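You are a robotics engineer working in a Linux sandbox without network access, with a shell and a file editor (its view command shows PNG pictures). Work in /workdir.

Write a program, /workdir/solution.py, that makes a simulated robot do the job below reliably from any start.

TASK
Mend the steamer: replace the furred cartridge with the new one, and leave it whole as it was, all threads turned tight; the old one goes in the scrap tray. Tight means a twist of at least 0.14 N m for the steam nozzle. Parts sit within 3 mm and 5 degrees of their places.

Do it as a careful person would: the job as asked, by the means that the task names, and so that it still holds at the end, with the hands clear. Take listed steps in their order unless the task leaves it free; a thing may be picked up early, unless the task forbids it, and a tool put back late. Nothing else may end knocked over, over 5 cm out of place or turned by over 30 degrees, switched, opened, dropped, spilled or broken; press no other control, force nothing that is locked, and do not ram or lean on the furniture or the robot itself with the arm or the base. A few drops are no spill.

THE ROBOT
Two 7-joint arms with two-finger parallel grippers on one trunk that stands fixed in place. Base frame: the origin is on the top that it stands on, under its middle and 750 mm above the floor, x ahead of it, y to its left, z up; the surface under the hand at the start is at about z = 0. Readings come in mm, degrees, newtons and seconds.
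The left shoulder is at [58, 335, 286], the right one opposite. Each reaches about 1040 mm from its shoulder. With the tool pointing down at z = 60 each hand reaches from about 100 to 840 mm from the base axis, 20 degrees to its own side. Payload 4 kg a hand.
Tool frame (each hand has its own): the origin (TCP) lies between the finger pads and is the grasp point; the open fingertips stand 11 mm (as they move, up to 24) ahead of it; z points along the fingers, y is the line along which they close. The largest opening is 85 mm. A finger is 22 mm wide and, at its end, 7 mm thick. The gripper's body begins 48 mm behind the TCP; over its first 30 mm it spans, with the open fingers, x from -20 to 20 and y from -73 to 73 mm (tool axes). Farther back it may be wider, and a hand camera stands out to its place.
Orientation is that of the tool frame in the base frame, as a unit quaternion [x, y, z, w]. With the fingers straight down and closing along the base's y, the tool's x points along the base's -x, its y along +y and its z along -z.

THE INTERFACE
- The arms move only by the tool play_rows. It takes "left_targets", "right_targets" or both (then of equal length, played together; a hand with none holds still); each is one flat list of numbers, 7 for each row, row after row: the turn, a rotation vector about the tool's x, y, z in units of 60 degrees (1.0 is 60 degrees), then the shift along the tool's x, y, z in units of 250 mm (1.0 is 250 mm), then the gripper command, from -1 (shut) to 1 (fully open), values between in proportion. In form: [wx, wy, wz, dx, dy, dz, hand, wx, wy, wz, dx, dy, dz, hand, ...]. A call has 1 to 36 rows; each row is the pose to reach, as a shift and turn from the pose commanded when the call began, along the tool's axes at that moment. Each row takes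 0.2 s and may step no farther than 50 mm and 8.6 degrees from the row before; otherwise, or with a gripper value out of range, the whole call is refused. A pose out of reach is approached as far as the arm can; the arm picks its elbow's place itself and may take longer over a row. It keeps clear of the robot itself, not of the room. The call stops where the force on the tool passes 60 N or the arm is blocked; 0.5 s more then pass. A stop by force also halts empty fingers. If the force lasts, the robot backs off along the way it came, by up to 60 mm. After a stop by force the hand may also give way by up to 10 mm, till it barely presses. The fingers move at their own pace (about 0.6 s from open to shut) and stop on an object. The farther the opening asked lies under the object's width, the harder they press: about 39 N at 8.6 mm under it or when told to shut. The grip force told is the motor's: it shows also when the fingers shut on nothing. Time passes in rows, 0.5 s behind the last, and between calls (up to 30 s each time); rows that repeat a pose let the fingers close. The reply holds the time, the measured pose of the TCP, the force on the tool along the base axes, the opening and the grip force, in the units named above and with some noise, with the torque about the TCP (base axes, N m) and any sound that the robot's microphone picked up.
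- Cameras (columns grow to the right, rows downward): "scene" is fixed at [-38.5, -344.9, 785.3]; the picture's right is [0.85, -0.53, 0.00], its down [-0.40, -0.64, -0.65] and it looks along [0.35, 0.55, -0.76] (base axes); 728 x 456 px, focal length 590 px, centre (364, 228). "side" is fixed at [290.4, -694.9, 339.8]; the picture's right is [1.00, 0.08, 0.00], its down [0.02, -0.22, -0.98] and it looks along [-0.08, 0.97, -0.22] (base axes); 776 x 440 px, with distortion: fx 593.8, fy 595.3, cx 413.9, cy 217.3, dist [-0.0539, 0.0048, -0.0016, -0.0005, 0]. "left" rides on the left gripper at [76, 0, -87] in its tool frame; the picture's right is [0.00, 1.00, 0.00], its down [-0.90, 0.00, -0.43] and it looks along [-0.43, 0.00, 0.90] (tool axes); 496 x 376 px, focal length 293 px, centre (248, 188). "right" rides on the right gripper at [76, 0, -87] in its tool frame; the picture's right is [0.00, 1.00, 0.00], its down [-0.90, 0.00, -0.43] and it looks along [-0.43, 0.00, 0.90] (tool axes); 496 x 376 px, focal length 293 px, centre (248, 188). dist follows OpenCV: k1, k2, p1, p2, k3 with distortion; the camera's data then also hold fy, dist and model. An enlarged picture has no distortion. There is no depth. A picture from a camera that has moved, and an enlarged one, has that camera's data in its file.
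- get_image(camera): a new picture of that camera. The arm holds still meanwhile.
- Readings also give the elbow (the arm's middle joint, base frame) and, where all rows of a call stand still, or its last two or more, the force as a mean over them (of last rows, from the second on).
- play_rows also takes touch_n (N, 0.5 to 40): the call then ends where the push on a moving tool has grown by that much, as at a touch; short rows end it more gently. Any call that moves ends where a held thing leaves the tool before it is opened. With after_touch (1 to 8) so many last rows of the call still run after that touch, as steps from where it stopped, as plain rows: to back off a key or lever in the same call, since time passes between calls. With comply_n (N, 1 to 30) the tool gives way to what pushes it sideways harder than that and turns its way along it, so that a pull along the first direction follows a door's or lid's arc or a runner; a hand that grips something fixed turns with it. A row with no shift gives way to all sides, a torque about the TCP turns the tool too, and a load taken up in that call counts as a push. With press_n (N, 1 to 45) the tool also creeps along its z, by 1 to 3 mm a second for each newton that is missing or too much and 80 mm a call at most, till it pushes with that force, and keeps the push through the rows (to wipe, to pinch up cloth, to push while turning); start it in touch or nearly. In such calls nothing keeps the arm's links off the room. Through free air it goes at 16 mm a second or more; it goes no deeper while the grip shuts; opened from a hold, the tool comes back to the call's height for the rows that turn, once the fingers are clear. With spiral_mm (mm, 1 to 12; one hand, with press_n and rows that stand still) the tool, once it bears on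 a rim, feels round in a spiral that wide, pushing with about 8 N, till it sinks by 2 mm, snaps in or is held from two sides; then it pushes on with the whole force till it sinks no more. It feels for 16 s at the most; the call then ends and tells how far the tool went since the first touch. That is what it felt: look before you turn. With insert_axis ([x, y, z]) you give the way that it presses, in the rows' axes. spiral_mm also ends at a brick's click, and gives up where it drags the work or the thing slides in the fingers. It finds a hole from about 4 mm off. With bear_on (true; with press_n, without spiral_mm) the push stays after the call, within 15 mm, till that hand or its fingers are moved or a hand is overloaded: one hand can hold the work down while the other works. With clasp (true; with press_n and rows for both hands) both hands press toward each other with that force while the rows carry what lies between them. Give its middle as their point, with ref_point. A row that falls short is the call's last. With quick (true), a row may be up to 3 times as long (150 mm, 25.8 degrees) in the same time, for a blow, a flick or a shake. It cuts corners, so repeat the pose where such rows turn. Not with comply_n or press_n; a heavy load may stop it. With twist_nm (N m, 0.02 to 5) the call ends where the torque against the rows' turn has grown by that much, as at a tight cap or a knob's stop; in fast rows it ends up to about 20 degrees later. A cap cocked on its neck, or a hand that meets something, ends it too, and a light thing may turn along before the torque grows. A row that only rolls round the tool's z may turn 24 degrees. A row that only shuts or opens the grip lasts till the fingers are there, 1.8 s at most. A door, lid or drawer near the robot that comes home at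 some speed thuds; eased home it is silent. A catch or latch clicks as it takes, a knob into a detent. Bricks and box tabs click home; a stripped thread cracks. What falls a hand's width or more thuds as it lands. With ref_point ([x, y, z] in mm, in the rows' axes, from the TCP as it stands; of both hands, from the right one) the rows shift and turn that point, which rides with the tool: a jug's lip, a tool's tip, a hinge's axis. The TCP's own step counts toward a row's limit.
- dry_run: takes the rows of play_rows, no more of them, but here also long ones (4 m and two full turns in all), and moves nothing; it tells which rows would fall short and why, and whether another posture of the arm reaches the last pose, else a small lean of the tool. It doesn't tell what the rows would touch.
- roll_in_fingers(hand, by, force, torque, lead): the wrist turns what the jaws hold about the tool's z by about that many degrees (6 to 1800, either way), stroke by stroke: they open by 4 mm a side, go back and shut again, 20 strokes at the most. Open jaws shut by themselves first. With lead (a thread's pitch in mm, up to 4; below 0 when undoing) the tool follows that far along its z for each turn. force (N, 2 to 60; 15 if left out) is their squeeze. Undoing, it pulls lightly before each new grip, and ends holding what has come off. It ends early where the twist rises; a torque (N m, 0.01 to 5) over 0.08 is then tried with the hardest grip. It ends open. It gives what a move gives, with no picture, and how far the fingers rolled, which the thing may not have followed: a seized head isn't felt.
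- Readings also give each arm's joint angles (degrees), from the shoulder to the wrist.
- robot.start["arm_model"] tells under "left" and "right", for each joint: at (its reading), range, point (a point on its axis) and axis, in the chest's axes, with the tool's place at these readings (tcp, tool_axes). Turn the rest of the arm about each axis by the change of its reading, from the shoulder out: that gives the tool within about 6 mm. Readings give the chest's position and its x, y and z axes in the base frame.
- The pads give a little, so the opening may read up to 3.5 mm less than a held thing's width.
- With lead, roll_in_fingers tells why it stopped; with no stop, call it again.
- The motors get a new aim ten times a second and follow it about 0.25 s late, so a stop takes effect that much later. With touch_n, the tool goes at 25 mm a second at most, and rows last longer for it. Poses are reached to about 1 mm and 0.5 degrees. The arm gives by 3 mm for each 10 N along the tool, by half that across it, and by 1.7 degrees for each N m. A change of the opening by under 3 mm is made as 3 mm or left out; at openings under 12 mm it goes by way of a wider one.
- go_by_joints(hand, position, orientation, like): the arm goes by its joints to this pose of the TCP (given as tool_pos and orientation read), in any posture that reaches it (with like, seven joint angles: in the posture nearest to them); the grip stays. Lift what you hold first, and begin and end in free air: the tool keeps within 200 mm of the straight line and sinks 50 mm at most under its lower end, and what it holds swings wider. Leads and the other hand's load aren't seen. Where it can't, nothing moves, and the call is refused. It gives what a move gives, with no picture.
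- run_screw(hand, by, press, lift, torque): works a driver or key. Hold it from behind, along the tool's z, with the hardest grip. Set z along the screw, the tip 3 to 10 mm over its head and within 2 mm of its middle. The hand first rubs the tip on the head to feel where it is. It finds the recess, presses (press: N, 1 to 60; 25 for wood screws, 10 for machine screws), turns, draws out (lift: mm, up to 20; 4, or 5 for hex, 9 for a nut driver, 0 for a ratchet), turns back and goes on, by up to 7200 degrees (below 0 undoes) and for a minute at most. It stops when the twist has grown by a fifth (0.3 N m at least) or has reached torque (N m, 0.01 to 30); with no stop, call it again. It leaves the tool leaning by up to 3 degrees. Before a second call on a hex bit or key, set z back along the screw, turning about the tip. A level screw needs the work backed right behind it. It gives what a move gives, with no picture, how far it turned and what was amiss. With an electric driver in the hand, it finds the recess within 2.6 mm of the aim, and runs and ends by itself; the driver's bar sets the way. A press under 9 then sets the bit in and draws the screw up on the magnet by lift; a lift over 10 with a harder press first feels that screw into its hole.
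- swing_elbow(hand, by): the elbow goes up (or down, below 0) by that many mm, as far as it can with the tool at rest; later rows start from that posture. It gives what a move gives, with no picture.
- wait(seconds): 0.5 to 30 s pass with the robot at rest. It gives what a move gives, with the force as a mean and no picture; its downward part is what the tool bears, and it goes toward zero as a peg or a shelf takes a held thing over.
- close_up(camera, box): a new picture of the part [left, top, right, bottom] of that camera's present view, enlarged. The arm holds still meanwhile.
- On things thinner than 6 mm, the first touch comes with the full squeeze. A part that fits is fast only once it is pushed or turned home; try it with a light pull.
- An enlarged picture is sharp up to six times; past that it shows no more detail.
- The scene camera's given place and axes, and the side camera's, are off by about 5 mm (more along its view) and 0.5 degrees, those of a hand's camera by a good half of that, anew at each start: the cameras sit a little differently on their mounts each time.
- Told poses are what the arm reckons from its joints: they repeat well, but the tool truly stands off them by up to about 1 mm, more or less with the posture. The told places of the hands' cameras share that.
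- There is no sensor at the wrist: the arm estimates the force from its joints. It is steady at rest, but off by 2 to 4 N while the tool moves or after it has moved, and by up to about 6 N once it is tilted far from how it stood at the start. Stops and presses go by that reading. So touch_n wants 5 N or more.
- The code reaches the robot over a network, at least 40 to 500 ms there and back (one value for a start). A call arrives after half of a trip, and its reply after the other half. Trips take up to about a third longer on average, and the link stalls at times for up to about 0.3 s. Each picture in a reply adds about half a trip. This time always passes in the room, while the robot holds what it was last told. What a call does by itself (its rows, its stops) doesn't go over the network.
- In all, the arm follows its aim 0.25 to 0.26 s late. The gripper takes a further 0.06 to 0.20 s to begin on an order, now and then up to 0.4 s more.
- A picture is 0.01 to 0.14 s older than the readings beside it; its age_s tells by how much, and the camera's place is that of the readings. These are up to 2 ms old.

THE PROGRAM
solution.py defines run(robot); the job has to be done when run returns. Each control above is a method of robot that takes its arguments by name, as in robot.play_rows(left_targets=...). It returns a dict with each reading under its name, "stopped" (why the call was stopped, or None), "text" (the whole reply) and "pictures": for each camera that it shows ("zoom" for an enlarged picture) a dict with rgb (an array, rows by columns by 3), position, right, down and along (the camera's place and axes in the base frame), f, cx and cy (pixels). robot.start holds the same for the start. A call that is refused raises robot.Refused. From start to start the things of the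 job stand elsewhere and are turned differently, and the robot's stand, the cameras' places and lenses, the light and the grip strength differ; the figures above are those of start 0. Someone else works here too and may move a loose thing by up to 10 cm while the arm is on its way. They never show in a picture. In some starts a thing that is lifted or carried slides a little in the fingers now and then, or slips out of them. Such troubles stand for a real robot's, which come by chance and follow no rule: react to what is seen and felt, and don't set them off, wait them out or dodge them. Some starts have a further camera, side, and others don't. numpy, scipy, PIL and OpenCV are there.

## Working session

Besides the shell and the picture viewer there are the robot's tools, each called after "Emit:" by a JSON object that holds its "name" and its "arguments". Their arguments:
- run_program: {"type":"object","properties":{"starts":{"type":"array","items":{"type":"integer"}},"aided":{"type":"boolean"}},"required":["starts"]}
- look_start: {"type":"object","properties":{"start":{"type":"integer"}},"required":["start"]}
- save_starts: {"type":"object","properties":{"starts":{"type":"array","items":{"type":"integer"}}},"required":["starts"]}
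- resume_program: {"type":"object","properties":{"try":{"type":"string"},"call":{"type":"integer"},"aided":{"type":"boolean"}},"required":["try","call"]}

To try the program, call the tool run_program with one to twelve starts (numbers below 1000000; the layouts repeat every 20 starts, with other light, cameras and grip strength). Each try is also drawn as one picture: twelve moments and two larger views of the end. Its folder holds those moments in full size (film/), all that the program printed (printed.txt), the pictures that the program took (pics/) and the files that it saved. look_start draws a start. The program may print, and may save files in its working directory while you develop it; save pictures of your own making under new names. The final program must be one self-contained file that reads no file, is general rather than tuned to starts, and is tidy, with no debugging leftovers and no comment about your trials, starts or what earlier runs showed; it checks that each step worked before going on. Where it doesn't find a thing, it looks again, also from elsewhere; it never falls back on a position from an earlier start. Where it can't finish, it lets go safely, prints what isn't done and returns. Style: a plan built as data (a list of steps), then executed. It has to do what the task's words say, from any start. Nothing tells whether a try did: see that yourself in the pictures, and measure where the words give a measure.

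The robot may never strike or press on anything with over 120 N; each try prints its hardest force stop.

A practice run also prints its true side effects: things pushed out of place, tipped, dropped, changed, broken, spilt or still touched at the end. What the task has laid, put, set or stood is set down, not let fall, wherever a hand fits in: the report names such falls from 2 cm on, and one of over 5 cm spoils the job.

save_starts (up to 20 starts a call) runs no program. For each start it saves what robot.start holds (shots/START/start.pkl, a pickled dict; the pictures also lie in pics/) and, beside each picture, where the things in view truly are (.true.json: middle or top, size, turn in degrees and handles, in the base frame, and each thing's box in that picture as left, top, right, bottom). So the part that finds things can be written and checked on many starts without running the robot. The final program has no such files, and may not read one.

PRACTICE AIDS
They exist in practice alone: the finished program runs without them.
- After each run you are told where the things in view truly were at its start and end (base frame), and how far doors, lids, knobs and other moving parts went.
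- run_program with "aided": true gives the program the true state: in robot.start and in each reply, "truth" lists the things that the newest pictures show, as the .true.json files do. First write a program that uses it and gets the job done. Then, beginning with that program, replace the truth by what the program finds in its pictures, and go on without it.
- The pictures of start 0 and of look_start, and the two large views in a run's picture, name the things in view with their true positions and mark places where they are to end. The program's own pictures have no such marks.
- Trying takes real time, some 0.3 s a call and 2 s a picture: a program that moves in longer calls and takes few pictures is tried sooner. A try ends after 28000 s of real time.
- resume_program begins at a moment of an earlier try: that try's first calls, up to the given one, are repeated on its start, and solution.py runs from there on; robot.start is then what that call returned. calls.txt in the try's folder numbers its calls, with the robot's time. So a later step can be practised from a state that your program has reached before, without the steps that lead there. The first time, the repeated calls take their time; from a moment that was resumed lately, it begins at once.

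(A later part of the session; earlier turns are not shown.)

```bash
cd /workdir && ls dev; cat dev/build.sh; ls runs/048_start9606/pics | tr '\n' ' ' | sed 's/\.json//g' | tr ' ' '\n' | grep png | tr '\n' ' '
```

```text
arm_model.pkl
bak040
bak043
bak046
build.sh
devtail.py
e1.py
e2.py
e3.py
e4.py
e5.py
ed.py
hd.py
i1.py
i2.py
i3.py
i4.py
i5.py
inj.py
lg.sh
mk.sh
mont.py
off.py
p1_geometry.py
p2_view.py
p2_vision.py
p3_find.py
p4_arm.py
p5_job.py
pr.sh
res.py
sm.py
t1.py
t2.py
t3.py
t30.py
t31.py
t32.py
t33.py
t34.py
t35.py
t36.py
t37.py
t38.py
t39.py
t4.py
t40.py
t41.py
t42.py
t43.py
t44.py
t45.py
t46.py
t47.py
t48.py
t49.py
t5.py
t50.py
t51.py
t52.py
t53.py
t54.py
t55.py
t56.py
t57.py
t58.py
t59.py
t6.py
t60.py
t61.py
t62.py
t63.py
t64.py
t65.py
t66.py
t67.py
t68.py
t69.py
t7.py
t70.py
t71.py
t72.py
t73.py
t74.py
t75.py
t76.py
t8.py
t9.py
tip.py
toss.py
tw.py
x.py
x1.py
x2.py
x3.py
x9.py
xlib.py
#!/bin/bash
# build.sh [dev] [extra.py]
cd /workdir/dev
cat p1_geometry.py p2_view.py p3_find.py p4_arm.py p5_job.py > ../solution.py
[ "$1" = dev ] && cat devtail.py >> ../solution.py
[ -n "$2" ] && cat "$2" >> ../solution.py
python3 -m pyflakes ../solution.py 2>/dev/null | grep -v redefinition; python3 -c "import ast;ast.parse(open('../solution.py').read())"; wc -l ../solution.py
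000_left.png 000_right.png 000_scene.png 000_side.png 009_left.png 011_zoom.png 015_left.png 016_zoom.png 021_zoom.png 023_zoom.png 026_zoom.png 030_zoom.png 032_zoom.png 041_zoom.png 043_zoom.png 046_zoom.png 050_zoom.png 052_zoom.png 054_right.png 055_zoom.png 058_right.png 060_right.png 065_zoom.png 068_zoom.png 072_zoom.png 079_zoom.png 082_zoom.png 091_zoom.png 094_zoom.png 098_zoom.png 101_zoom.png 134_zoom.png 138_zoom.png 146_zoom.png 151_zoom.png 154_zoom.png 157_zoom.png 165_right.png 166_zoom.png 169_zoom.png 179_zoom.png 180_right.png 183_zoom.png 188_zoom.png 191_zoom.png 197_zoom.png 205_zoom.png 217_zoom.png 218_zoom.png 230_zoom.png 241_zoom.png 245_zoom.png 248_zoom.png 256_zoom.png 257_zoom.png 265_zoom.png 268_zoom.png 271_zoom.png 332_zoom.png 335_zoom.png 338_zoom.png 342_zoom.png 349_zoom.png 350_zoom.png 360_zoom.png 364_zoom.png 365_left.png 
```

```bash
cd /workdir && sed -n '270,405p' solution.py; echo .......; sed -n '632,874p' solution.py
```

```text
                        for share in (0.35, 1.3))
        return super().match(view, pose, reach) if inner > outer + self.contrast else NO_MATCH


class Holes:
    """Circles of small dark holes in a ball round the foot, as (radius, height, number)."""

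    def __init__(self, rings, steps=180):
        self.points = circles([ring[:2] for ring in rings], steps)
        self.shares = np.repeat([ring[2] / steps for ring in rings], steps)

    @staticmethod
    def faces(view, pose):
        return (view.position - pose.foot) @ pose.axis > 0

    def match(self, view, pose, reach):
        """Pairs the dots in the picture with the nearest points of the circles."""
        points = pose.place(self.points)
        outward, sight = points - pose.foot, view.position - points
        facing = (outward * sight).sum(1) > 0.25 * np.linalg.norm(
            outward, axis=1) * np.linalg.norm(sight, axis=1)
        shown = facing & view.shows(points)
        scale = view.scale(pose.at(50))
        dots = view.dots(int(np.clip(3.6 * scale + 1.5, 2, 25)))
        if not shown.any():
            return NO_MATCH
        gaps, nearest = cKDTree(view.project(points[shown])).query(dots)
        near = gaps < (reach + 1) * scale
        points = points[shown][nearest[near]]
        along = view.project(points + 0.01 * np.cross(pose.axis, points - pose.foot))
        along -= view.project(points)
        normals = along[:, ::-1] * [1, -1] / np.linalg.norm(along, axis=1)[:, None]
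        return Match(points, normals, dots[near], max(self.shares[shown].sum(), 25))


# ---------------------------------------------------------------- the steamer's parts

class Part:
    """A part: how it looks, the room it takes, where it is held and where it belongs."""

    def __init__(self, name, shapes, profile, seat_z=0.0, grip_at=0.0, width=0.0,
                 tilts=(90, 55)):
        self.name, self.shapes, self.middle = name, shapes, shapes[0].middle
        self.radius, self.length = np.max(profile, axis=0)
        shares = np.arange(0, len(profile) - 0.9, 1 / 8)
        self.surface = circles(np.column_stack(
            [np.interp(shares, range(len(profile)), column) for column in zip(*profile)]), 48)
        self.seat_z = seat_z        # its foot over the table in the whole steamer
        self.grip_at = grip_at      # the grasp point over its foot
        self.width = width          # between the fingers
        self.tilts = tilts          # how it may lie or lean when it does not stand


PLATE_Z, NECK_Z = 60.0, 72.0
NOZZLE_LOOSE_Z, THREAD_LEAD = 67.5, 3.0 / 360
DOME_WALL, BOWL_UP_TILT = 7.0, 138.0
TRAY_SIDES, TRAY_RIM_Z, TRAY_FLOOR_Z = (100.0, 120.0), 30.0, 4.0

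NECK = Shape("yellow", 0.04, [(22.7, 63), (22.7, 70), (21.6, NECK_Z)])
KNOB = Shape("dark", 0.12, [(15.7, 84.5), (15.7, 85.3), (13.9, 103), (13.1, 105.1), (11, 106)],
             shown_at=(0, 110))
KNOB_FOOT = Shape("dark", 0.08, [(15.4, 83), (15.4, 83.2)], shown_at=(110, 180))
DOME_MOUTH = Shape("dark", 0.04, [(82, 0), (82, 0.2)], shown_at=(90, 180))
DOME_HOLES = Holes([(38.6, 78.2, 12), (54.3, 69.2, 18), (67.4, 57, 22), (77.2, 40.5, 26)])
NOZZLE_BODY = Shape("dark", 0.08, [(26.5, 0), (27.6, 1.6), (27.6, 39.2), (25.8, 44.7), (5, 45.6)])
NOZZLE_TIP = Shape("yellow", 0.04, [(4.5, 46.5), (4.2, 52)], shown_at=(0, 88))
NOZZLE_MOUTH = Shape("dark", 0.06, [(23.5, 0), (23.5, 0.2)], shown_at=(125, 180))
CARTRIDGE_RINGS = [(16.1, 0), (17.1, 2.2), (17.1, 67.7), (15.5, 70)]
CARTRIDGE_PROFILE = [(17, 0), (17, 70), (0, 70)]

BASE = Part("base", [NECK], [(95, 0), (95, 52), (80, PLATE_Z), (23, PLATE_Z), (23, NECK_Z)])
DOME = Part("dome", [KNOB, DOME_HOLES, KNOB_FOOT, DOME_MOUTH],
            [(85.5, 0), (77, 41), (54, 70), (16, 86), (14, 106)],
            seat_z=52.0, grip_at=110.0, width=27.0, tilts=(22, 45))
NOZZLE = Part("nozzle", [NOZZLE_BODY, NOZZLE_TIP, NOZZLE_MOUTH], [(27.5, 0), (27.5, 43), (4, 51)],
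              seat_z=PLATE_Z, grip_at=34.0, width=54.5, tilts=(90, 55, 20))
OLD = Part("old cartridge", [Solid("yellow", 0.04, CARTRIDGE_RINGS)], CARTRIDGE_PROFILE,
           seat_z=27.0, grip_at=70.0, width=34.0)
NEW = Part("new cartridge", [Shape("blue", 0.05, CARTRIDGE_RINGS, striped=(5, 32))],
           CARTRIDGE_PROFILE, seat_z=27.0, grip_at=70.0, width=34.0)
CARTRIDGES = (OLD, NEW)


# ---------------------------------------------------------------- finding things

def leeway(shifts, turns=(0, 0, 0), axes=np.eye(3)):
    """How far a pose may be off along and about each of the axes, as rows for fit."""
    rows = np.diag([*shifts, *turns]) @ np.kron(np.eye(2), axes.T)
    return rows[rows.any(1)]


ON_LEVEL = leeway((20, 20, 0), (0, 0, 20))
UPRIGHT = leeway((20, 20, 20))
ANY_WAY = leeway((20, 20, 20), (20, 20, 20))


def fit(view, shapes, pose, freedom, reaches=(7, 4, 2, 1)):
    """Moves a pose till the shapes lie on what the view shows.

    Returns the pose and its quality: the share of the shapes that the view bears out.
    """
    start, pivot, amounts = pose, shapes[0].middle, np.zeros(len(freedom))
    facing = [shape for shape in shapes if shape.faces(view, pose)]

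    def posed(values):
        change = values @ freedom
        axis = turn(change[3:]) @ start.axis
        return Pose(start.at(pivot) + change[:3] - pivot * axis, axis)

    def misses(values):
        nudged = posed(values)
        moved = nudged.foot + (points - pose.foot) @ turn(swing(pose.axis, nudged.axis)).T
        return ((view.project(moved) - pixels) * normals).sum(1) / view.scale(pose.at(pivot))

    def cost(values, soft):
        off = misses(values)
        return np.append(np.sign(off) * soft * np.sqrt(np.log1p((off / soft) ** 2)), 0.3 * values)

    for reach in reaches:
        matches = [shape.match(view, pose, reach) for shape in facing]
        points, normals, pixels = (np.vstack(column) for column in list(zip(*matches))[:3])
        if len(points) < 15:
            return pose, 0.0
        amounts = least_squares(cost, amounts, args=[0.2 * reach], max_nfev=12, ftol=1e-3).x
        left_over, pose = misses(amounts), posed(amounts)
    borne_out = np.abs(left_over) < max(0.7, 0.8 / view.scale(pose.at(pivot)))
    groups = np.split(borne_out, np.cumsum([len(match.points) for match in matches])[:-1])
    shares = [min(group.sum() / match.expected, 1) for group, match in zip(groups, matches)]
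    trust = 0.79 if len(facing) == 1 < len(shapes) else 1   # a bare outline has no way up
    return pose, trust * float(np.mean(shares) + np.min(shares)) / 2


def best(fits):
    return max(fits, key=lambda entry: entry[1])


.......
class Arm:
    """One arm: the pose it was last told, its camera and what it holds."""

    def __init__(self, link, name):
        self.link, self.name, self.side = link, name, 1 if name == "left" else -1
        joints = np.array(link.robot.start["arm_model"][name]["point"])
        self.shoulder = joints[1] + link.reading["chest position"]
        self.position, self.axes = self.measured()
        self.readings = 1   # how many readings the told pose is reckoned from
        self.opening = FULL_OPENING
        self.held, self.hold, self.gripped = None, None, 0.0
        self.mount, self.calibrated = np.zeros(6), False
        self.plain = View(link.robot.start["pictures"][name], self.mount)
        self.camera_at = self.axes.T @ (self.plain.position - self.position)
        self.camera_axes = self.axes.T @ self.plain.axes

    def read(self, name):
        return np.array(self.link.reading[f"{self.name}_{name}"], float)

    def measured(self):
        return self.read("tool_pos"), Rotation.from_quat(self.read("orientation")).as_matrix()

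    @property
    def yaw(self):
        return yaw_and_lean(self.axes)[0]

    def easy_yaw(self, position):
        """The yaw at which the last joint is in the middle of its range."""
        return bearing_of(position - self.shoulder) + 180

    def strain(self, position):
        """How far a place lies outside the ring in which the arm works with ease."""
        reach = apart(position, self.shoulder)
        return abs(reach - np.clip(reach, *EASY_REACH))

    def hang(self, axes):
        """How far the fingers, or what they hold, reach below the grasp point."""
        points = [hand_corners(0), hand_corners(FULL_OPENING)]
        if self.held:
            points.append(self.hold.place(self.held.surface))
        return -(np.vstack(points) @ axes[2]).min()

    def way(self, start, end, shares):
        """Points on the line between two places, which bows out where it passes the shoulder."""
        points = start + np.outer(shares, end - start)
        outward = (points - self.shoulder) * [1, 1, 0]
        reach = np.linalg.norm(outward, axis=1, keepdims=True)
        least = min(reach[0, 0], reach[-1, 0], 340) - 3
        return points + outward * np.maximum(least / reach - 1, 0)

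    def path(self, start, position, axes, step, turn_step):
        """Poses from a start to a pose, turning the way that the last joint has room for."""
        (yaw, lean), (end_yaw, end_lean) = yaw_and_lean(start[1]), yaw_and_lean(axes)
        change = wrapped(end_yaw - yaw)
        roll = change - self.side * self.read("joint angles")[6] - wrapped(
            self.easy_yaw(position) - self.easy_yaw(self.position))
        if abs(roll) > 180 and abs(change) > 0.1:
            change -= 360 * np.sign(roll)
        legs = np.diff(self.way(start[0], position, np.linspace(0, 1, 41)), axis=0)
        count = int(1 + max(len(legs) * np.linalg.norm(legs, axis=1).max() / step,
                            (abs(change) + np.linalg.norm(end_lean - lean)) / turn_step) - 1e-6)
        shares = np.linspace(0, 1, max(count, 1) + 1)
        return [(point, tool_axes(yaw + share * change, lean + share * (end_lean - lean)))
                for share, point in zip(shares, self.way(start[0], position, shares))][1:]

    def rows(self, poses):
        rows, last = [], np.zeros(3)
        for position, axes in poses:
            vector = turn_between(self.axes, axes)
            if vector @ last < 0 and np.linalg.norm(last) > 90:
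                vector -= 360 * unit(vector)
            shift = self.axes.T @ (position - self.position)
            rows += [*vector / 60, *shift / 250, 2 * self.opening / FULL_OPENING - 1]
            last = vector
        return {f"{self.name}_targets": [float(value) for value in rows]}

    def reaches(self, position, axes, height, back):
        """Whether the arm can go across at a height and come to a pose along the tool's axis."""
        hover = position - back * axes[:, 2]
        start = (at_height(self.position, max(self.position[2], height)), self.axes)
        across = self.path(start, at_height(hover, max(hover[2], height)), axes, 80, 30)
        rows = self.rows([start, *across, (hover, axes), (position, axes)])
        return "fall short" not in self.link.call("dry_run", **rows)["text"]

    def play(self, poses, **options):
        """Plays the poses as rows. Returns False if a touch or a twist ended them early."""
        size = 36 if np.linalg.norm(turn_between(self.axes, poses[0][1])) < 4.5 else 21
        for first in range(0, len(poses), size):
            chunk = poses[first:first + size]
            reply = self.link.call("play_rows", **self.rows(chunk), **options)
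            self.position, self.axes = chunk[-1]
            short = "out of reach" in reply["text"]
            if reply["stopped"] or short or "press_n" in options:
                self.reckon(anew=True)
            elif (len(chunk) > 2 and (self.opening or self.held)
                  and np.linalg.norm(self.read("contact_force")) < 8):
                self.reckon(anew=np.linalg.norm(self.measured()[0] - self.position) > 3)
            if self.held and self.read("grip_width") < max(self.gripped - 10, 2):
                part, self.held = self.held, None
                raise Trouble(f"the {part.name} has slipped out of the fingers")
            if reply["stopped"] and not options:
                raise Trouble(f"the {self.name} arm was stopped: {reply['stopped']}")
            if reply["stopped"] or short:
                return False
        return True

    def reckon(self, anew):
        """Keeps the told pose a running mean of the readings, which wander round it."""
        position, axes = self.measured()
        self.readings = 1 if anew else min(self.readings + 1, 6)
        self.position = self.position + (position - self.position) / self.readings
        self.axes = self.axes @ turn(turn_between(self.axes, axes) / self.readings)

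    def move(self, position, axes=None, step=30.0, **options):
        axes = self.axes if axes is None else axes
        poses = self.path((self.position, self.axes), position, axes, step, 8.0)
        return self.play(poses, **options)

    def go_by_joints(self, position, axes, like):
        self.link.call("go_by_joints", hand=self.name, like=like, position=position.tolist(),
                       orientation=Rotation.from_matrix(axes).as_quat().tolist())
        self.reckon(anew=True)

    def feel(self, position, step=5.0):
        """Goes straight to a place unless it meets something. Returns whether it got there.

        The force reading drifts, so a touch counts only if it comes again at once.
        """
        while not self.move(position, step=step, touch_n=TOUCH):
            touched = self.position
            probe = touched + unit(position - touched) * min(7, np.linalg.norm(position - touched))
            if not self.move(probe, step=1.0, touch_n=TOUCH):
                return False
        return True

    def bear(self, force, **options):
        """Pushes along the tool's axis with a force, till the tool sinks no more."""
        for _ in range(8):
            before = self.position
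            self.play([(self.position, self.axes)] * 10, press_n=force, **options)
            if options or (self.position - before) @ self.axes[:, 2] < 0.5:
                return

    def roll(self, angle, shift, step=22.0, **options):
        """Turns the tool about its own axis, anticlockwise as seen from behind it."""
        shares = np.linspace(0, 1, int(np.ceil(abs(angle) / step)) + 1)[1:]
        return self.play([(self.position + share * shift, self.axes @ turn(-share * angle * UP))
                          for share in shares], **options)

    def twist(self):
        """The torque against a clockwise turn, as seen from above."""
        return self.read("wrist_torque")[2]

    def grip(self, opening):
        self.opening = opening
        self.play([(self.position, self.axes)])

    def shut_on(self, part, width=None, over=1.8):
        self.grip(0.0)
        self.gripped = self.read("grip_width")
        if not -5 < self.gripped - (width or part.width) < over:
            raise Trouble(f"the fingers shut to {self.gripped:.0f} mm, not on the {part.name}")

    def let_go(self):
        self.held = None
        self.grip(opening_for(self.read("grip_width")))

    def look(self, points=None, margin=15.0):
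        """A picture from the hand's camera, enlarged round the points if there are any."""
        if points is None:
            picture = self.link.call("get_image", camera=self.name)["pictures"][self.name]
        else:
            box = self.box_round(points, margin)
            picture = self.link.call("close_up", camera=self.name, box=box)["pictures"]["zoom"]
        view = View(picture, self.mount)
        position, axes = self.measured()
        for box in finger_boxes(self.read("grip_width")):
            view.block(position + corners(box + [[-1], [1]]) @ axes.T)
        return view

    def box_round(self, points, margin):
        position, axes = self.measured()
        plain = self.plain
        plain.position, plain.axes = position + axes @ self.camera_at, axes @ self.camera_axes
        pixels = np.clip(plain.project(points), 0, plain.size)
        span = np.ptp(pixels, axis=0) + 2 * margin * plain.scale(points.mean(0))
        size = plain.size * np.clip((span / plain.size).max(), 1 / 6, 1)
        corner = np.clip((pixels.min(0) + pixels.max(0) - size) / 2, 0, plain.size - size)
        return [int(value) for value in (*corner, *(corner + size))]

    def held_pose(self):
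        return self.hold.moved(*self.measured())

    def holds_by_ends(self):
        return abs(self.hold.axis[1]) > 0.8

    def holds_across(self):
        return angle_between(self.hold.axis, -UP) > 45

    def holds_truly(self):
        """Whether the held part lies along the tool's axis."""
        at_pads = self.hold.at(self.held.grip_at - 12)
        return angle_between(self.hold.axis, -UP) < 12 and abs(at_pads[0]) < 4

    def measure_hold(self, other_arm=None):
        """Sees how the held part sits in the fingers, since it may have slid."""
        part, pose = self.held, self.held_pose()
        view = (other_arm or self).look(pose.place(part.surface))
        found, quality = fit(view, part.shapes, pose, leeway((0.1, 1, 5), (0.2,) * 3, self.axes))
        for slide, slant in itertools.product((0, 8, 16), (0, 8, -8, 18, -18)):
            if quality < 0.85:
                rotation = turn(slant * self.axes[:, 1])
                start = pose.moved(self.position - rotation @ self.position, rotation)
                start.foot += slide * self.axes[:, 2]
                other = fit(view, part.shapes, start, leeway((5, 1, 5), (1, 6, 1), self.axes))
                if other[1] > quality + 0.1:
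                    found, quality = other
        if quality > 0.4:
            self.hold = found.seen_from(*self.measured())


# ---------------------------------------------------------------- the job

HOVER = 70.0
LOW_THINGS = 110.0  # the height that is allowed for whatever else stands among the parts
STROKE = 176.0
YAWS = range(-165, 181, 15)
SURE = 0.55         # quality of a fit, for a part where it is expected
FAINT = 0.38        # for one in the shade of the hand that is about to shut on it
CONVINCING = 0.68   # and for one anywhere else
NEAR_SEAT = 20.0    # of the nozzle's turn; from here on it is felt home
TIGHT = 0.14        # N m, the least twist that the nozzle has to bear
HARD_STOP = 0.7     # N m, the rise of the torque reading at which turning ends
DOUBT = 0.3         # cost of each mm by which a hand enters space that was not seen empty
REST = np.array([330.0, 620.0, 380.0])
MEETINGS = np.array([[380.0, 110.0, 215.0], [330.0, 100.0, 260.0]])
DOME_MEETINGS = np.array([[370.0, -50.0, 360.0], [400.0, 0.0, 400.0]])
LOOKOUTS = [(335, 20, 415, 0, 22), (300, 165, 350, 0, 20), (340, -170, 380, -15, 20),
            (250, 100, 340, -180, 10), (280, -150, 340, -180, 10), (420, -380, 360, -90, 10),
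            (400, -380, 400, 90, -10), (180, -620, 400, 30, -10), (510, -220, 400, -180, -10),
            (200, 180, 400, -30, 0)]    # x, y, z, yaw and pitch of the right hand
```

```bash
cd /workdir && sed -n '875,1310p' solution.py
```

```text
class Choice(namedtuple("Choice", "cost arm position axes opening")):
    """A pose that a hand might take."""

    def like(self, other):
        return (self.arm is other.arm and np.linalg.norm(self.position - other.position) < 20
                and np.linalg.norm(turn_between(self.axes, other.axes)) < 20)


class Job:
    """What is known of the table, and the steps that work on it."""

    def __init__(self, robot):
        self.link = Link(robot)
        self.arm, self.idle = Arm(self.link, "right"), Arm(self.link, "left")
        self.poses = {}     # of the parts that are in no hand, as last seen
        self.mounted = [BASE, OLD, NOZZLE, DOME]
        self.tray = None
        self.table = TableMap()
        self.spoilt = []    # poses in which a hand has met something unforeseen, or seen amiss

    # ---- moving among the things

    def bodies(self, without=None):
        """Points on each of the things whose place is known."""
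        bodies = [pose.place(part.surface) for part, pose in self.poses.items()
                  if part is not without]
        if self.tray is not None:
            rim = np.linspace(self.tray, np.roll(self.tray, 1, axis=0), 30).reshape(-1, 3)
            bodies.append(np.vstack([rim - drop * UP for drop in (0, 10, 20)]))
        return bodies

    def obstacles(self, without=None):
        column = circles([(48, z) for z in range(0, 260, 12)], 32)
        columns = [at_height(arm.shoulder, 0) + column for arm in (self.arm, self.idle)]
        return np.vstack(self.bodies(without) + columns)

    def safe_height(self, *all_axes):
        tops = [pose.place(part.surface)[:, 2].max() for part, pose in self.poses.items()]
        hang = max(self.arm.hang(axes) for axes in (*all_axes, tool_axes(0)))
        return max([LOW_THINGS, *tops]) + 14 + hang

    def rise(self, *all_axes):
        arm = self.arm
        height = self.safe_height(arm.axes, *all_axes)
        if arm.position[2] < height - 4:
            arm.move(at_height(arm.position, height), step=15)

    def travel(self, position, axes):
        """Goes up, across over everything, and down to a pose."""
        arm = self.arm
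        height = self.safe_height(arm.axes, axes)
        if apart(position, arm.position) > 8 or np.linalg.norm(turn_between(arm.axes, axes)) > 8:
            self.rise(axes)
            arm.move(at_height(position, max(height, position[2])), axes, step=25)
        elif position[2] < arm.position[2]:
            arm.move(at_height(position, max(position[2], min(height, arm.position[2]))), axes)
        else:
            arm.move(position, axes)
        if apart(position, arm.position) > 12 or (
                arm.position[2] > position[2] + 0.5 and not arm.feel(position)):
            self.spoilt.append((position, axes))
            raise Trouble(f"something is in the way of the {arm.name} arm")

    def rate(self, arm, options, opening, without=None):
        """Those (cost, position, axes) options that leave a hand room, at their full cost."""
        points = self.obstacles(without)
        for cost, position, axes in options:
            roll = abs(wrapped(yaw_and_lean(axes)[0] - arm.easy_yaw(position)))
            room = clearance(position, axes, opening, points)
            tried = sum(np.linalg.norm(np.cross(position - place, way[:, 2])) < 15
                        and angle_between(axes[:, 1], way[:, 1]) < 25 for place, way in self.spoilt)
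            if roll < 150 and room > 1:
                cost += 0.1 * max(roll - 100, 0) + 15 * tried - min(room, 14)
                yield Choice(cost, arm, position, axes, opening)

    def choose(self, choices, purpose):
        """The cheapest choice that its arm can reach, which then is the arm at work."""
        failed = []
        for choice in sorted(choices, key=lambda entry: entry.cost):
            if len(failed) < 90 and not any(choice.like(other) for other in failed):
                if choice.arm is not self.arm:
                    self.change_arms()
                height = self.safe_height(self.arm.axes, choice.axes)
                if self.arm.reaches(choice.position, choice.axes, height, HOVER):
                    return choice
                failed.append(choice)
        raise Trouble(f"there is no way to {purpose}")

    def rest(self, arm):
        """Takes an arm out to its side, above all things, and there brings its elbow up."""
        position = REST * [1, arm.side, 1]
        axes = tool_axes(arm.easy_yaw(position))
        if arm.position[2] < 320:
            arm.move(at_height(arm.position, 330))
        if np.linalg.norm(arm.position - position) > 5:
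            arm.move(position, axes)
        like = [-arm.side * bearing_of(position - arm.shoulder), 10, 0, 85, 0, 85, 0]
        for _ in range(4):
            if np.abs(arm.read("joint angles") - like).max() > 50:
                with contextlib.suppress(Trouble):
                    arm.go_by_joints(position, axes, like)

    def change_arms(self):
        self.rest(self.arm)
        self.arm, self.idle = self.idle, self.arm

    def suit_arm_to(self, place):
        """Changes arms if the other one reaches a place with more ease."""
        if self.idle.strain(place) < self.arm.strain(place):
            if self.arm.held:
                self.set_aside(self.arm.held)
            self.change_arms()

    # ---- seeing

    def look(self, points=None, margin=15.0):
        view = self.arm.look(points, margin)
        if self.arm.held:
            view.block(self.arm.held_pose().place(self.arm.held.surface * 1.03))
        return view

    def note(self, part, pose):
        """Keeps a part's pose; a part of the steamer tells where all of it is."""
        if part in self.mounted:
            for other in self.mounted:
                z = self.poses[other].foot[2] if other in self.poses else other.seat_z
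                self.poses[other] = Pose(at_height(pose.foot, z))
        elif (part in CARTRIDGES and pose.tilt < 25 and pose.foot[2] < NECK_Z - 6
              and apart(pose.at(part.length), self.poses[BASE].foot) < 9):
            self.mounted.append(part)
            self.poses[part] = Pose(at_height(self.poses[BASE].foot, pose.foot[2]))
        else:
            self.poses[part] = pose

    def levels(self, part):
        if part in self.mounted:
            return [self.poses[part].foot[2] if part in self.poses else part.seat_z]
        return [0.0, PLATE_Z, part.seat_z]

    def sight(self, part, guess=None, sure=SURE):
        """Measures a part near a guess, by a close look. Returns whether it is there."""
        expected, guess = guess is None, guess or self.poses[part]
        loose = part not in self.mounted
        view = self.look(guess.place(NECK.points if part is BASE else part.surface))
        if part is BASE and len(self.mounted) > 1:
            view.block(guess.place(circles([(18.5, NECK_Z), (18.5, 98)])))
        freedom = ANY_WAY if loose else ON_LEVEL if self.arm.calibrated else UPRIGHT
        pose, quality = fit(view, part.shapes, guess, freedom)
        if quality < 0.8:
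            pose, quality = best([(pose, quality), spot(view, part, self.levels(part), freedom)])
        expected &= apart(pose.at(part.middle), guess.at(part.middle)) < 12
        lowest = pose.place(part.surface)[:, 2].min()
        if quality < (sure if expected else CONVINCING) or not -12 < lowest < 140:
            return False
        if loose and lowest < 0:    # an outline taken too narrow seems farther off than it is
            ray = view.position - pose.at(part.middle)
            pose = Pose(pose.foot - lowest * ray / ray[2], pose.axis)
        way_up = UP if part is OLD and abs(pose.axis[2]) > 0.5 else guess.axis
        if part in CARTRIDGES and pose.axis @ way_up < 0:
            pose = pose.flipped(part.length)
        if part is NEW:
            pose = stripes_down(view, pose)
        if pose.tilt < 9 and part is not DOME:
            pose = Pose(pose.at(0.85 * part.length) - 0.85 * part.length * UP)
        elif pose.tilt > 171:
            pose = Pose(pose.foot, -UP)
        self.note(part, pose)
        return True

    def lookouts(self):
        """Takes the hand at work from lookout to lookout, and gives the view from each."""
        mirror = -self.arm.side
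        for x, y, z, yaw, pitch in LOOKOUTS:
            lean = turn(mirror * yaw * UP) @ [0, pitch, 0]
            self.arm.move(np.array([x, mirror * y, z], float), tool_axes(mirror * yaw, lean))
            yield self.look()

    def search(self, found_in, what):
        """Looks from here and then from each lookout, till found_in likes a view."""
        self.rise()
        if not found_in(self.look()) and not any(map(found_in, self.lookouts())):
            if not self.arm.held:
                self.change_arms()      # so that the next attempt looks from the other side
            raise Trouble(f"the {what} is nowhere to be seen")

    def part_in(self, view, part):
        """Takes a close look at each place where the view may show the part."""
        tried = []
        for guess in guesses(view, part, self.levels(part), part not in self.mounted):
            pixel = view.project(guess.at(part.middle))
            if len(tried) < 4 and all(np.linalg.norm(pixel - other) > 15 for other in tried):
                tried.append(pixel)
                if self.sight(part, guess):
                    return True
        return False

    def find(self, part):
        def shows_part(view):
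            self.tray_in(view)      # what has moved the part may have moved the tray too
            return self.part_in(view, part)

        self.search(shows_part, part.name)

    def known(self, part):
        """The pose of a part, which is searched for if there is none."""
        if part not in self.poses:
            self.find(part)
        return self.poses[part]

    def tray_in(self, view):
        rim = spot_tray(view)
        self.tray = self.tray if rim is None else rim
        return rim is not None

    def turning(self, angle):
        """The cost of turning the hand; the dome is to face the way that it did."""
        return abs(angle) / (1 if self.arm.held is DOME else 15)

    def viewpoints(self, place):
        """The (cost, position, axes) from which the camera sees a place past what is held."""
        arm, height = self.arm, max(self.safe_height(), 165)
        yaw = arm.yaw if arm.held is DOME else arm.easy_yaw(place)
        asides = {None: [(0, 0), (0, 90), (0, -90)], DOME: [(0, 165), (0, -165)]}
        for off, aside in itertools.product(YAWS, asides.get(arm.held, [(45, 0)])):
            axes = tool_axes(yaw + off)
            position = at_height(place - axes[:, :2] @ aside, height)
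            cost = self.turning(off) + abs(aside[1]) / 30 + apart(position, arm.position) / 200
            yield cost, position, axes

    def sight_from(self, position, axes, part):
        """Measures a part from a pose. If it does not show there, finds it and returns False."""
        self.travel(position, axes)
        if self.sight(part):
            return True
        self.spoilt.append((position, axes))
        self.find(part)
        return False

    def visit(self, part):
        """Measures a part from close by."""
        for _ in range(3):
            before = self.known(part).at(part.middle)
            choice = self.choose(self.rate(self.arm, self.viewpoints(before), self.arm.opening),
                                 f"get near the {part.name}")
            if (self.sight_from(choice.position, choice.axes, part)
                    and apart(before, self.poses[part].at(part.middle)) < 15):
                return
        raise Trouble(f"the {part.name} does not stay where it was seen")

    def measure_steamer(self):
        """Visits the part by which the steamer is best seen as it now is."""
        self.visit(next((part for part in (DOME, NOZZLE) if part in self.mounted), BASE))

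    def calibrate(self, hand):
        """Finds how the camera sits on a hand, by views of the dome's knob from several sides."""
        if self.arm.name != hand:
            self.change_arms()
        self.measure_steamer()
        arm, pose, sightings = self.arm, self.poses[DOME], []
        low = pose.at(DOME.length)[2] + 18
        yaw = arm.easy_yaw(pose.foot)
        for roll, aside, up in [(-88, 0, HOVER), (-88, 0, 0), (88, 0, 0), (88, 40, HOVER)]:
            axes = tool_axes(yaw + roll)
            arm.move(at_height(pose.foot - aside * axes[:, 0], low + up), axes)
            view = arm.look(pose.place(KNOB.points))
            seen, quality = fit(view, [KNOB], pose, UPRIGHT, reaches=(9, 5, 2.5, 1.2, 1))
            if quality < SURE:
                raise Trouble("the dome's knob is no longer in view")
            sightings.append((view, seen.at(KNOB.middle)))
        mount, middle, miss = camera_mount(sightings, pose.at(KNOB.middle)[2])
        if miss > 1.0:
            raise Trouble("the views of the steamer do not agree")
        arm.mount, arm.calibrated = mount, True
        self.note(DOME, Pose(middle))

    # ---- taking hold

    def top_grasps(self, part, pose, yaw):
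        """The ways to take a part by its top, best at a yaw."""
        slants = (0,) if part in self.mounted else (0, 18, -18, 33, -33)
        for off, slant in itertools.product(YAWS, slants):
            axes = tool_axes(yaw + off, swing(UP, pose.axis)) @ turn([0, slant, 0])
            cost = (abs(off) / 60 + abs(slant) / (8 if pose.tilt > 12 else 2)
                    + angle_between(axes[:, 2], -UP) / 10)
            yield cost, pose.at(part.grip_at - 12) - (12 + abs(slant) / 9) * axes[:, 2], axes

    @staticmethod
    def side_grasps(part, pose):
        """The ways to take a part that does not stand across it, near its foot."""
        across = unit(-UP + pose.axis[2] * pose.axis + 1e-3 * level(0))
        rounds, leans = range(-30, 31, 15), (0, 15, 30)
        if pose.tilt > 130:
            rounds, leans = range(0, 360, 20), (30, 45, 60)
        heights = (10,) if part is NOZZLE else (20, 14)
        for about, lean, sign, height, depth in itertools.product(
                rounds, leans, (1, -1), heights, (12, 9)):
            straight = turn(about * pose.axis) @ across
            closing = unit(np.cross(straight, pose.axis))
            fingers = turn(lean * closing) @ straight
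            cost = (angle_between(fingers, -UP) / 8 + (sign < 0)
                    + (heights[0] - height + 12 - depth) / 3)
            yield cost, pose.at(height) - depth * fingers, finger_axes(fingers, sign * closing)

    @staticmethod
    def end_grasps(part, pose):
        """The ways to take a lying part by its two ends, only to lay it down elsewhere."""
        if abs(pose.tilt - 90) < 25:
            for sign, about in itertools.product((1, -1), range(-48, 49, 12)):
                fingers = turn(about * pose.axis) @ unit(-UP + pose.axis[2] * pose.axis)
                position = pose.at(part.length / 2) - (6 + abs(about) / 16) * fingers
                yield 12 + abs(about) / 12, position, finger_axes(fingers, sign * pose.axis)

    @staticmethod
    def rim_grasps(part, pose, side):
        """The ways to pinch the dome's wall at the rim, with the camera looking into the bowl."""
        for about, lean in itertools.product(range(0, 360, 10), (10, 20, 30)):
            wall = axes_round(pose.axis) @ turn(about * UP) @ turn([15, 0, 0])
            axes = finger_axes(wall[:, 2], side * wall[:, 1]) @ turn([0, lean, 0])
            position = pose.foot + (part.radius - DOME_WALL / 2) * wall[:, 1] - 14 * axes[:, 2]
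            yield angle_between(axes[:, 2], -UP) / 8, position, axes

    def bowl_up(self, part):
        return part is DOME and self.poses[part].tilt > 90

    def wary(self, options, opening):
        """The options, each dearer for how far the hand goes where something may stand."""
        hand = hand_corners(opening)
        for cost, position, axes in options:
            points = position + hand @ axes.T
            doubt = self.table.doubt(points[points[:, 2] < LOW_THINGS + 15]).max(initial=0)
            touches = sum(apart(position, place) < 80 for place, _ in self.spoilt)
            yield cost + DOUBT * (1 + touches) * doubt, position, axes

    def grasps(self, arm, part, roll):
        """All choices by which an arm might take a part."""
        pose, opening = self.poses[part], opening_for(part.width)
        if self.bowl_up(part):
            narrow = opening_for(DOME_WALL)
            kinds = [(self.wary(self.rim_grasps(part, pose, arm.side), narrow), narrow)]
        elif pose.tilt < 35 or part is DOME:
            kinds = [(self.top_grasps(part, pose, arm.easy_yaw(pose.foot) + roll), opening)]
        else:
            wide = opening_for(part.length)
            kinds = [(self.wary(self.side_grasps(part, pose), opening), opening),
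                     (self.wary(self.end_grasps(part, pose), wide), wide)]
        extra = 10 * (arm is self.idle) + arm.strain(pose.foot) / 20
        return [choice._replace(cost=choice.cost + extra)
                for options, width in kinds for choice in self.rate(arm, options, width, part)]

    def line_up(self, part, roll):
        """Brings an open hand to hover over a part. Returns the pose in which to shut it."""
        for slack in range(9, 19, 2):
            self.suit_arm_to(self.known(part).foot)
            if apart(self.arm.position, self.poses[part].foot) > 120 and not self.bowl_up(part):
                self.visit(self.seen_by(part))
            before, viewpoint = self.poses[part], (self.arm.position, self.arm.axes)
            choices = self.grasps(self.arm, part, roll) + self.grasps(self.idle, part, roll)
            try:
                _, arm, position, axes, arm.opening = self.choose(choices, f"take the {part.name}")
            except Trouble:
                if part not in self.mounted:
                    self.spoilt.append(viewpoint)
                    del self.poses[part]
                raise
            if not self.sight_from(position - HOVER * axes[:, 2], axes, self.seen_by(part)):
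                continue
            after = self.poses[part]
            if after.near(before, part.middle, 9, slack):
                rotation = turn(swing(before.axis, after.axis))
                return after.foot + rotation @ (position - before.foot), rotation @ axes
        raise Trouble(f"the {part.name} does not stay where it was seen")

    def seen_by(self, part):
        """A cartridge in the steamer is found by the neck round it."""
        return BASE if part in self.mounted and part in CARTRIDGES else part

    def grasp(self, part, roll=0.0):
        """Shuts a hand on a part where it is."""
        position, axes = self.line_up(part, roll)
        arm, before = self.arm, self.poses[part]
        arm.move(position - HOVER * axes[:, 2], axes)
        self.spoilt.append((position, axes))    # till the grasp has worked
        if not arm.feel(position):
            raise Trouble(f"the fingers met something on their way to the {part.name}")
        if not self.sight(self.seen_by(part), sure=FAINT):
            raise Trouble(f"the {part.name} is not between the fingers")
        after = self.poses[part]
        shift = at_height(after.at(part.grip_at) - before.at(part.grip_at), 0)
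        if np.linalg.norm(shift) > 12 or angle_between(after.axis, before.axis) > 30:
            raise Trouble(f"the {part.name} has been moved")
        if part in self.mounted:
            arm.move(position + shift, axes)
        if self.bowl_up(part):
            arm.shut_on(part, DOME_WALL, over=5)
        elif abs(axes[:, 1] @ before.axis) > 0.8:
            arm.shut_on(part, part.length, over=3)
        else:
            arm.shut_on(part)
        self.spoilt.pop()

    def take(self, part):
        """From here on the grasped part rides with the hand."""
        arm = self.arm
        arm.held, arm.hold = part, self.poses.pop(part).seen_from(*arm.measured())
        if part in self.mounted:
            self.mounted.remove(part)

    def lift(self, part):
        """Draws a grasped part out of its place, and puts it back if more comes along."""
        arm, pose, mounted = self.arm, self.poses[part], list(self.mounted)
        start, away = arm.position, unit(UP + pose.axis) if pose.tilt < 45 else UP
        self.take(part)
        if arm.holds_by_ends():
            away = -arm.axes[:, 2]
        arm.move(start + 16 * away, step=2)
        arm.move(start + 60 * away, step=4)
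        if arm.read("contact_force")[2] < -15:
            arm.feel(start, step=2)
            self.release()
            self.mounted, self.poses[part] = mounted, pose
            raise Trouble(f"the {part.name} is stuck")
        self.rise()

    def pick_up(self, part):
        """Leaves a part in the hand at work, held by its top and clear of all else."""
        if self.arm.held is not part:
            self.grasp(part)
            self.lift(part)
        if self.arm.holds_by_ends():
            self.set_down(self.bare_places(part, margin=35))
            self.grasp(part)
            self.lift(part)
        if self.arm.holds_by_ends():
            raise Trouble(f"the {part.name} can only be had by its ends")
        if self.arm.holds_across():
            self.hand_over(part)
```

```bash
cd /workdir && sed -n '1355,1692p' solution.py
```

```text
        return pose.at(max(part.grip_at, part.length - 3)), finger_axes(-pose.axis, closing)

    # ---- setting down

    def carrying(self, place, yaw):
        """The tool's pose with the held part standing on a place, or lying if held across."""
        arm, axes = self.arm, tool_axes(yaw)
        if arm.holds_across():
            lowest = (arm.hold.place(arm.held.surface) @ axes[2]).min()
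            return place - at_height(axes @ arm.hold.at(arm.held.length / 2), lowest), axes
        axes = turn(swing(axes @ arm.hold.axis, UP)) @ axes
        return place - axes @ arm.hold.foot, axes

    def lower_onto(self, place, yaw, above):
        """Lowers the held part toward a place. Returns how far short of it the part stops."""
        position, axes = self.carrying(place, yaw)
        self.travel(position + above * UP, axes)
        self.arm.feel(position - 8 * UP, step=2)
        return self.arm.measured()[0][2] - position[2]

    def release(self):
        """Opens the fingers and lifts them clear."""
        arm, part = self.arm, self.arm.held
        self.poses[part] = arm.held_pose()
        arm.let_go()
        arm.move(arm.position - HOVER * arm.axes[:, 2], step=15)

    def set_down(self, places):
        """Sets the held part down on that one of the (cost, place) pairs which suits best."""
        arm, part = self.arm, self.arm.held
        arm.measure_hold()
        options = [(cost + self.turning(off), *self.carrying(place, arm.yaw + off))
                   for cost, place in places for off in YAWS]
        opening = opening_for(arm.read("grip_width"))
        _, _, position, axes, _ = self.choose(self.rate(arm, self.wary(options, opening), opening),
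                                              f"set down the {part.name}")
        place = at_height(arm.hold.moved(position, axes).at(part.length / 2), places[0][1][2])
        self.travel(at_height(position, self.safe_height(axes)), axes)
        arm.measure_hold()
        if self.lower_onto(place, arm.yaw, above=20) > 8:
            self.spoilt.append((position, axes))
            raise Trouble(f"the {part.name} met something above its place")
        self.release()

    def bare_places(self, part, margin=0.0):
        """(cost, place) pairs on the bare table, near the steamer and out of the way."""
        places = np.array([(x, y, 0.0) for x in range(170, 480, 10) for y in range(-420, 430, 10)])
        reach = np.linalg.norm((places - self.arm.shoulder)[:, :2], axis=1)
        places = places[(reach > 265) & (reach < 620)]
        known = cKDTree(self.obstacles()[:, :2]).query(places[:, :2])[0]
        for other, pose in self.poses.items():
            keep_off = other.radius + (90 if other in CARTRIDGES else 0)
            distance = np.linalg.norm((places - pose.foot)[:, :2], axis=1)
            known = np.minimum(known, distance - keep_off)
        for place, _ in self.spoilt:
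            known = np.minimum(known, np.linalg.norm((places - place)[:, :2], axis=1) + 10)
        for tolerance in TableMap.TOLERANCES:
            room = np.minimum(self.table.room(places, tolerance) + 8, known) - part.radius - margin
            cost = np.linalg.norm(places - self.poses[BASE].foot, axis=1) - 2 * np.minimum(room, 45)
            order = [index for index in np.argsort(cost) if room[index] > 18]
            if order:
                return [((cost[index] - cost.min()) / 20, places[index]) for index in order[:40:8]]
        return []

    # ---- the steps

    def survey(self):
        views = []
        for view in itertools.islice(self.lookouts(), 3):
            views.append(view)
            if NEW not in self.poses:
                self.part_in(view, NEW)
            if self.tray is None:
                self.tray_in(view)
        self.known(NEW)
        if self.tray is None:
            self.search(self.tray_in, "scrap tray")
        for view in views:
            self.table.add(view, self.bodies())

    def set_aside(self, part):
        self.pick_up(part)
        self.set_down(self.bare_places(part))
        if not self.sight(part) or self.poses[part].tilt > 8:
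            raise Trouble(f"the {part.name} does not stand where it was put")

    def wind(self, part, angle, **options):
        """Turns the gripped nozzle on its thread. Returns False if a twist ended that."""
        arm, before = self.arm, self.arm.axes
        free = arm.roll(angle, THREAD_LEAD * angle * UP, **options)
        rise = THREAD_LEAD * (angle if free else -turn_between(before, arm.axes)[2])
        self.poses[part] = Pose(self.poses[part].at(rise))
        return free

    def grip_anew(self, part, angle, first_place):
        """Opens after a stroke, rolls back, and shuts over the axis that the hand went round."""
        arm = self.arm
        middle = (first_place + arm.measured()[0]) / 2
        arm.let_go()
        arm.roll(angle, at_height(middle - arm.position, 0))
        arm.shut_on(part)

    def unscrew(self, part):
        self.grasp(part, roll=-STROKE / 2)
        arm = self.arm
        for stroke in range(12):
            first_place = arm.measured()[0]
            self.wind(part, STROKE, step=15 if stroke else 8)
            if self.poses[part].foot[2] > NOZZLE_LOOSE_Z:
                self.poses[part] = Pose(at_height(self.poses[part].foot, NOZZLE_LOOSE_Z))
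                hold, start = self.poses[part].seen_from(*arm.measured()), arm.position
                if arm.move(start + 10 * UP, step=1, touch_n=TOUCH):
                    self.take(part)
                    arm.hold = hold
                    return
                arm.move(start)
            self.grip_anew(part, -STROKE, first_place)
        raise Trouble(f"the {part.name} does not come off")

    def scrap(self, part):
        self.suit_arm_to(self.tray.mean(0))
        self.pick_up(part)
        arm = self.arm
        for _ in range(3):
            before = self.tray.mean(0)
            axes = tool_axes(arm.easy_yaw(before))
            self.travel(at_height(before - 50 * axes[:, 0], self.safe_height(axes)), axes)
            self.search(self.tray_in, "scrap tray")
            if apart(before, self.tray.mean(0)) < 20:
                break
        middle = at_height(self.tray.mean(0), TRAY_FLOOR_Z)
        self.set_down([(0, middle), *((3, middle + 15 * level(way)) for way in range(0, 360, 60))])
        if not self.lies_in_tray(part):
            raise Trouble(f"the {part.name} is not in the tray")

    def lies_in_tray(self, part):
        self.visit(part)
        self.search(self.tray_in, "scrap tray")
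        middle = self.poses[part].at(part.middle)
        rim = self.tray[:, :2].astype(np.float32)
        return cv2.pointPolygonTest(rim, middle[:2].tolist(), True) > 10 and middle[2] < 55

    def inspect_tray(self, part):
        self.suit_arm_to(self.tray.mean(0))
        if self.arm.held or not self.lies_in_tray(part):
            self.scrap(part)

    def over_steamer(self, part, z):
        """Brings the part, held truly, to the steamer. Returns where its foot goes, and the yaw."""
        for _ in range(3):
            self.pick_up(part)
            if self.arm.holds_truly():
                self.measure_steamer()
                self.arm.measure_hold()
            if self.arm.holds_truly():
                return at_height(self.poses[BASE].foot, z), self.arm.yaw
            self.set_aside(part)
        raise Trouble(f"the {part.name} sits askew in the fingers")

    def insert(self, part):
        if part is not self.arm.held:
            self.known(part)
        if part not in self.mounted:
            foot, yaw = self.over_steamer(part, part.seat_z)
            arm, depth = self.arm, NECK_Z - part.seat_z
            if self.lower_onto(foot, yaw, above=depth + 10) > depth - 6:
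                arm.bear(30, spiral_mm=4)
            if arm.held_pose().foot[2] > NECK_Z - 6:
                raise Trouble(f"the {part.name} does not go into the neck")
            arm.bear(30)
            self.release()
            self.mounted.append(part)
            self.poses[part] = Pose(foot)
        for force in (35, 45):
            self.measure_steamer()
            proud = self.press(part, force)
            if proud < -5:
                self.mounted.remove(part)
                del self.poses[part]
                raise Trouble(f"the {part.name} is not in the neck")
            if proud < 2:
                return
        raise Trouble(f"the {part.name} does not go home")

    def press(self, part, force):
        """Pushes on a part with the shut fingers. Returns how far over its seat it then is."""
        arm, reach = self.arm, part.length + fingertips(0)
        top = at_height(self.poses[part].foot, part.seat_z + reach)
        self.travel(top + 45 * UP, tool_axes(arm.yaw))
        arm.grip(0.0)
        if not arm.feel(top - 12 * UP, step=2):
            arm.bear(force)
        proud = arm.position[2] - top[2]
        arm.move(top + 45 * UP, step=10)
        arm.grip(opening_for(part.width))
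        arm.reckon(anew=True)
        return proud

    def put_on(self, part, z, above):
        """Sets a part on the steamer, lets it settle, and sees that it sits in the middle."""
        foot, yaw = self.over_steamer(part, z)
        short = self.lower_onto(foot, yaw, above)
        if short > 7:
            raise Trouble(f"the {part.name} does not go down on the steamer")
        if part is DOME:
            self.arm.bear(25)
        self.release()
        view = self.look(Pose(foot).place(part.surface))
        pose, quality = fit(view, part.shapes, Pose(foot), ON_LEVEL)
        if quality < SURE or apart(pose.foot, foot) > 2.5:
            raise Trouble(f"the {part.name} sits askew")
        self.mounted.append(part)
        self.poses[part] = Pose(foot)

    def screw_on(self, part):
        if part not in self.mounted:
            self.put_on(part, NOZZLE_LOOSE_Z, above=40)
        self.grasp(part, roll=STROKE / 2)
        arm, tight = self.arm, self.run_down(part)
        arm.let_go()
        arm.move(arm.position + HOVER * UP, step=15)
        seat = Pose(at_height(self.poses[part].foot, part.seat_z))
        view = self.look(seat.place(part.surface))
        pose, quality = best(fit(view, part.shapes, Pose(seat.at(up)), UPRIGHT) for up in (0, 6))
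        proud = pose.foot[2] - part.seat_z if quality > SURE else 0
        self.poses[part] = Pose(seat.at(proud if proud > 4 else 0))
        if proud > 4:
            self.unscrew(part)
            raise Trouble(f"the {part.name} has not gone down its thread")
        if not tight:
            raise Trouble(f"the {part.name} is not tight")

    def turn_left(self, part):
        """The angle that the nozzle has yet to turn to its seat, by count."""
        return (self.poses[part].foot[2] - part.seat_z) / THREAD_LEAD

    def run_down(self, part):
        """Screws the gripped nozzle down, stroke by stroke. Returns whether it got tight."""
        free = True
        while self.turn_left(part) > -150:
            first_place, before = self.arm.measured()[0], self.turn_left(part)
            if free and before > NEAR_SEAT + 5:
                free = self.wind(part, -min(STROKE, before - NEAR_SEAT), step=8, twist_nm=0.5)
            elif self.tighten(part) > TIGHT * (3 if before > -45 else 2):
                return True
            else:
                free = True
            self.grip_anew(part, before - self.turn_left(part), first_place)
        return False

    def tighten(self, part):
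        """Turns on degree by degree and lets go. Returns the twist that the nozzle then bore.

        The torque reading drifts while the arm moves, so the twist is its fall as the hand opens.
        """
        arm, slack = self.arm, self.arm.twist()
        for _ in range(15):
            if arm.twist() < slack + HARD_STOP:
                self.wind(part, -1.0, step=0.5)
        wound = arm.twist()
        arm.let_go()
        return wound - arm.twist()

    def press_on(self, part):
        if part not in self.mounted:
            self.link.sounds.clear()
            self.put_on(part, part.seat_z, above=15)
        for force in (25, 35, 45, None):
            if any("snap" in sound or "click" in sound for sound in self.link.sounds):
                return
            if force:
                self.press(part, force)
        raise Trouble(f"the {part.name} does not snap home")

    def withdraw(self):
        self.rest(self.arm)
        self.rest(self.idle)

    # ---- when a step goes wrong

    def recover(self):
        """Draws the hands back from whatever they touch; what is held stays held."""
        for arm in (self.idle, self.arm):
            if not arm.held and arm.opening < 50:
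                arm.grip(max(opening_for(arm.read("grip_width")), 56))
            if arm.position[2] < 300:
                arm.move(arm.position - 50 * arm.axes[:, 2], step=10)
            if arm is self.idle:
                self.rest(arm)

    def give_up(self):
        """Sets down what is held and takes the hands away."""
        if self.arm.held:
            self.set_down(self.bare_places(self.arm.held))
        self.rest(self.arm)


Step = namedtuple("Step", "name action arguments", defaults=[()])

PLAN = [
    Step("take the arms out to the sides", Job.withdraw),
    Step("true up the left camera", Job.calibrate, ["left"]),
    Step("true up the right camera", Job.calibrate, ["right"]),
    Step("look over the table", Job.survey),
    Step("set the dome aside", Job.set_aside, [DOME]),
    Step("unscrew the nozzle", Job.unscrew, [NOZZLE]),
    Step("set the nozzle aside", Job.set_aside, [NOZZLE]),
    Step("put the old cartridge in the scrap tray", Job.scrap, [OLD]),
    Step("push the new cartridge home", Job.insert, [NEW]),
    Step("screw the nozzle on tight", Job.screw_on, [NOZZLE]),
    Step("press the dome on", Job.press_on, [DOME]),
    Step("see that the old cartridge is still in the tray", Job.inspect_tray, [OLD]),
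    Step("take the hands away", Job.withdraw),
]
ATTEMPTS = 10


def attempt(name, action, *arguments):
    try:
        action(*arguments)
    except Exception as trouble:
        print(f"{name}: {trouble}")
        return False
    return True


def run(robot):
    job = Job(robot)
    for number, step in enumerate(PLAN):
        for _ in range(ATTEMPTS):
            if attempt(step.name, step.action, job, *step.arguments):
                break
            attempt("draw back", job.recover)
        else:
            attempt("let go", job.give_up)
            print("Not done:", "; ".join(left.name for left in PLAN[number:]))
            return
    print("The steamer is mended.")
```

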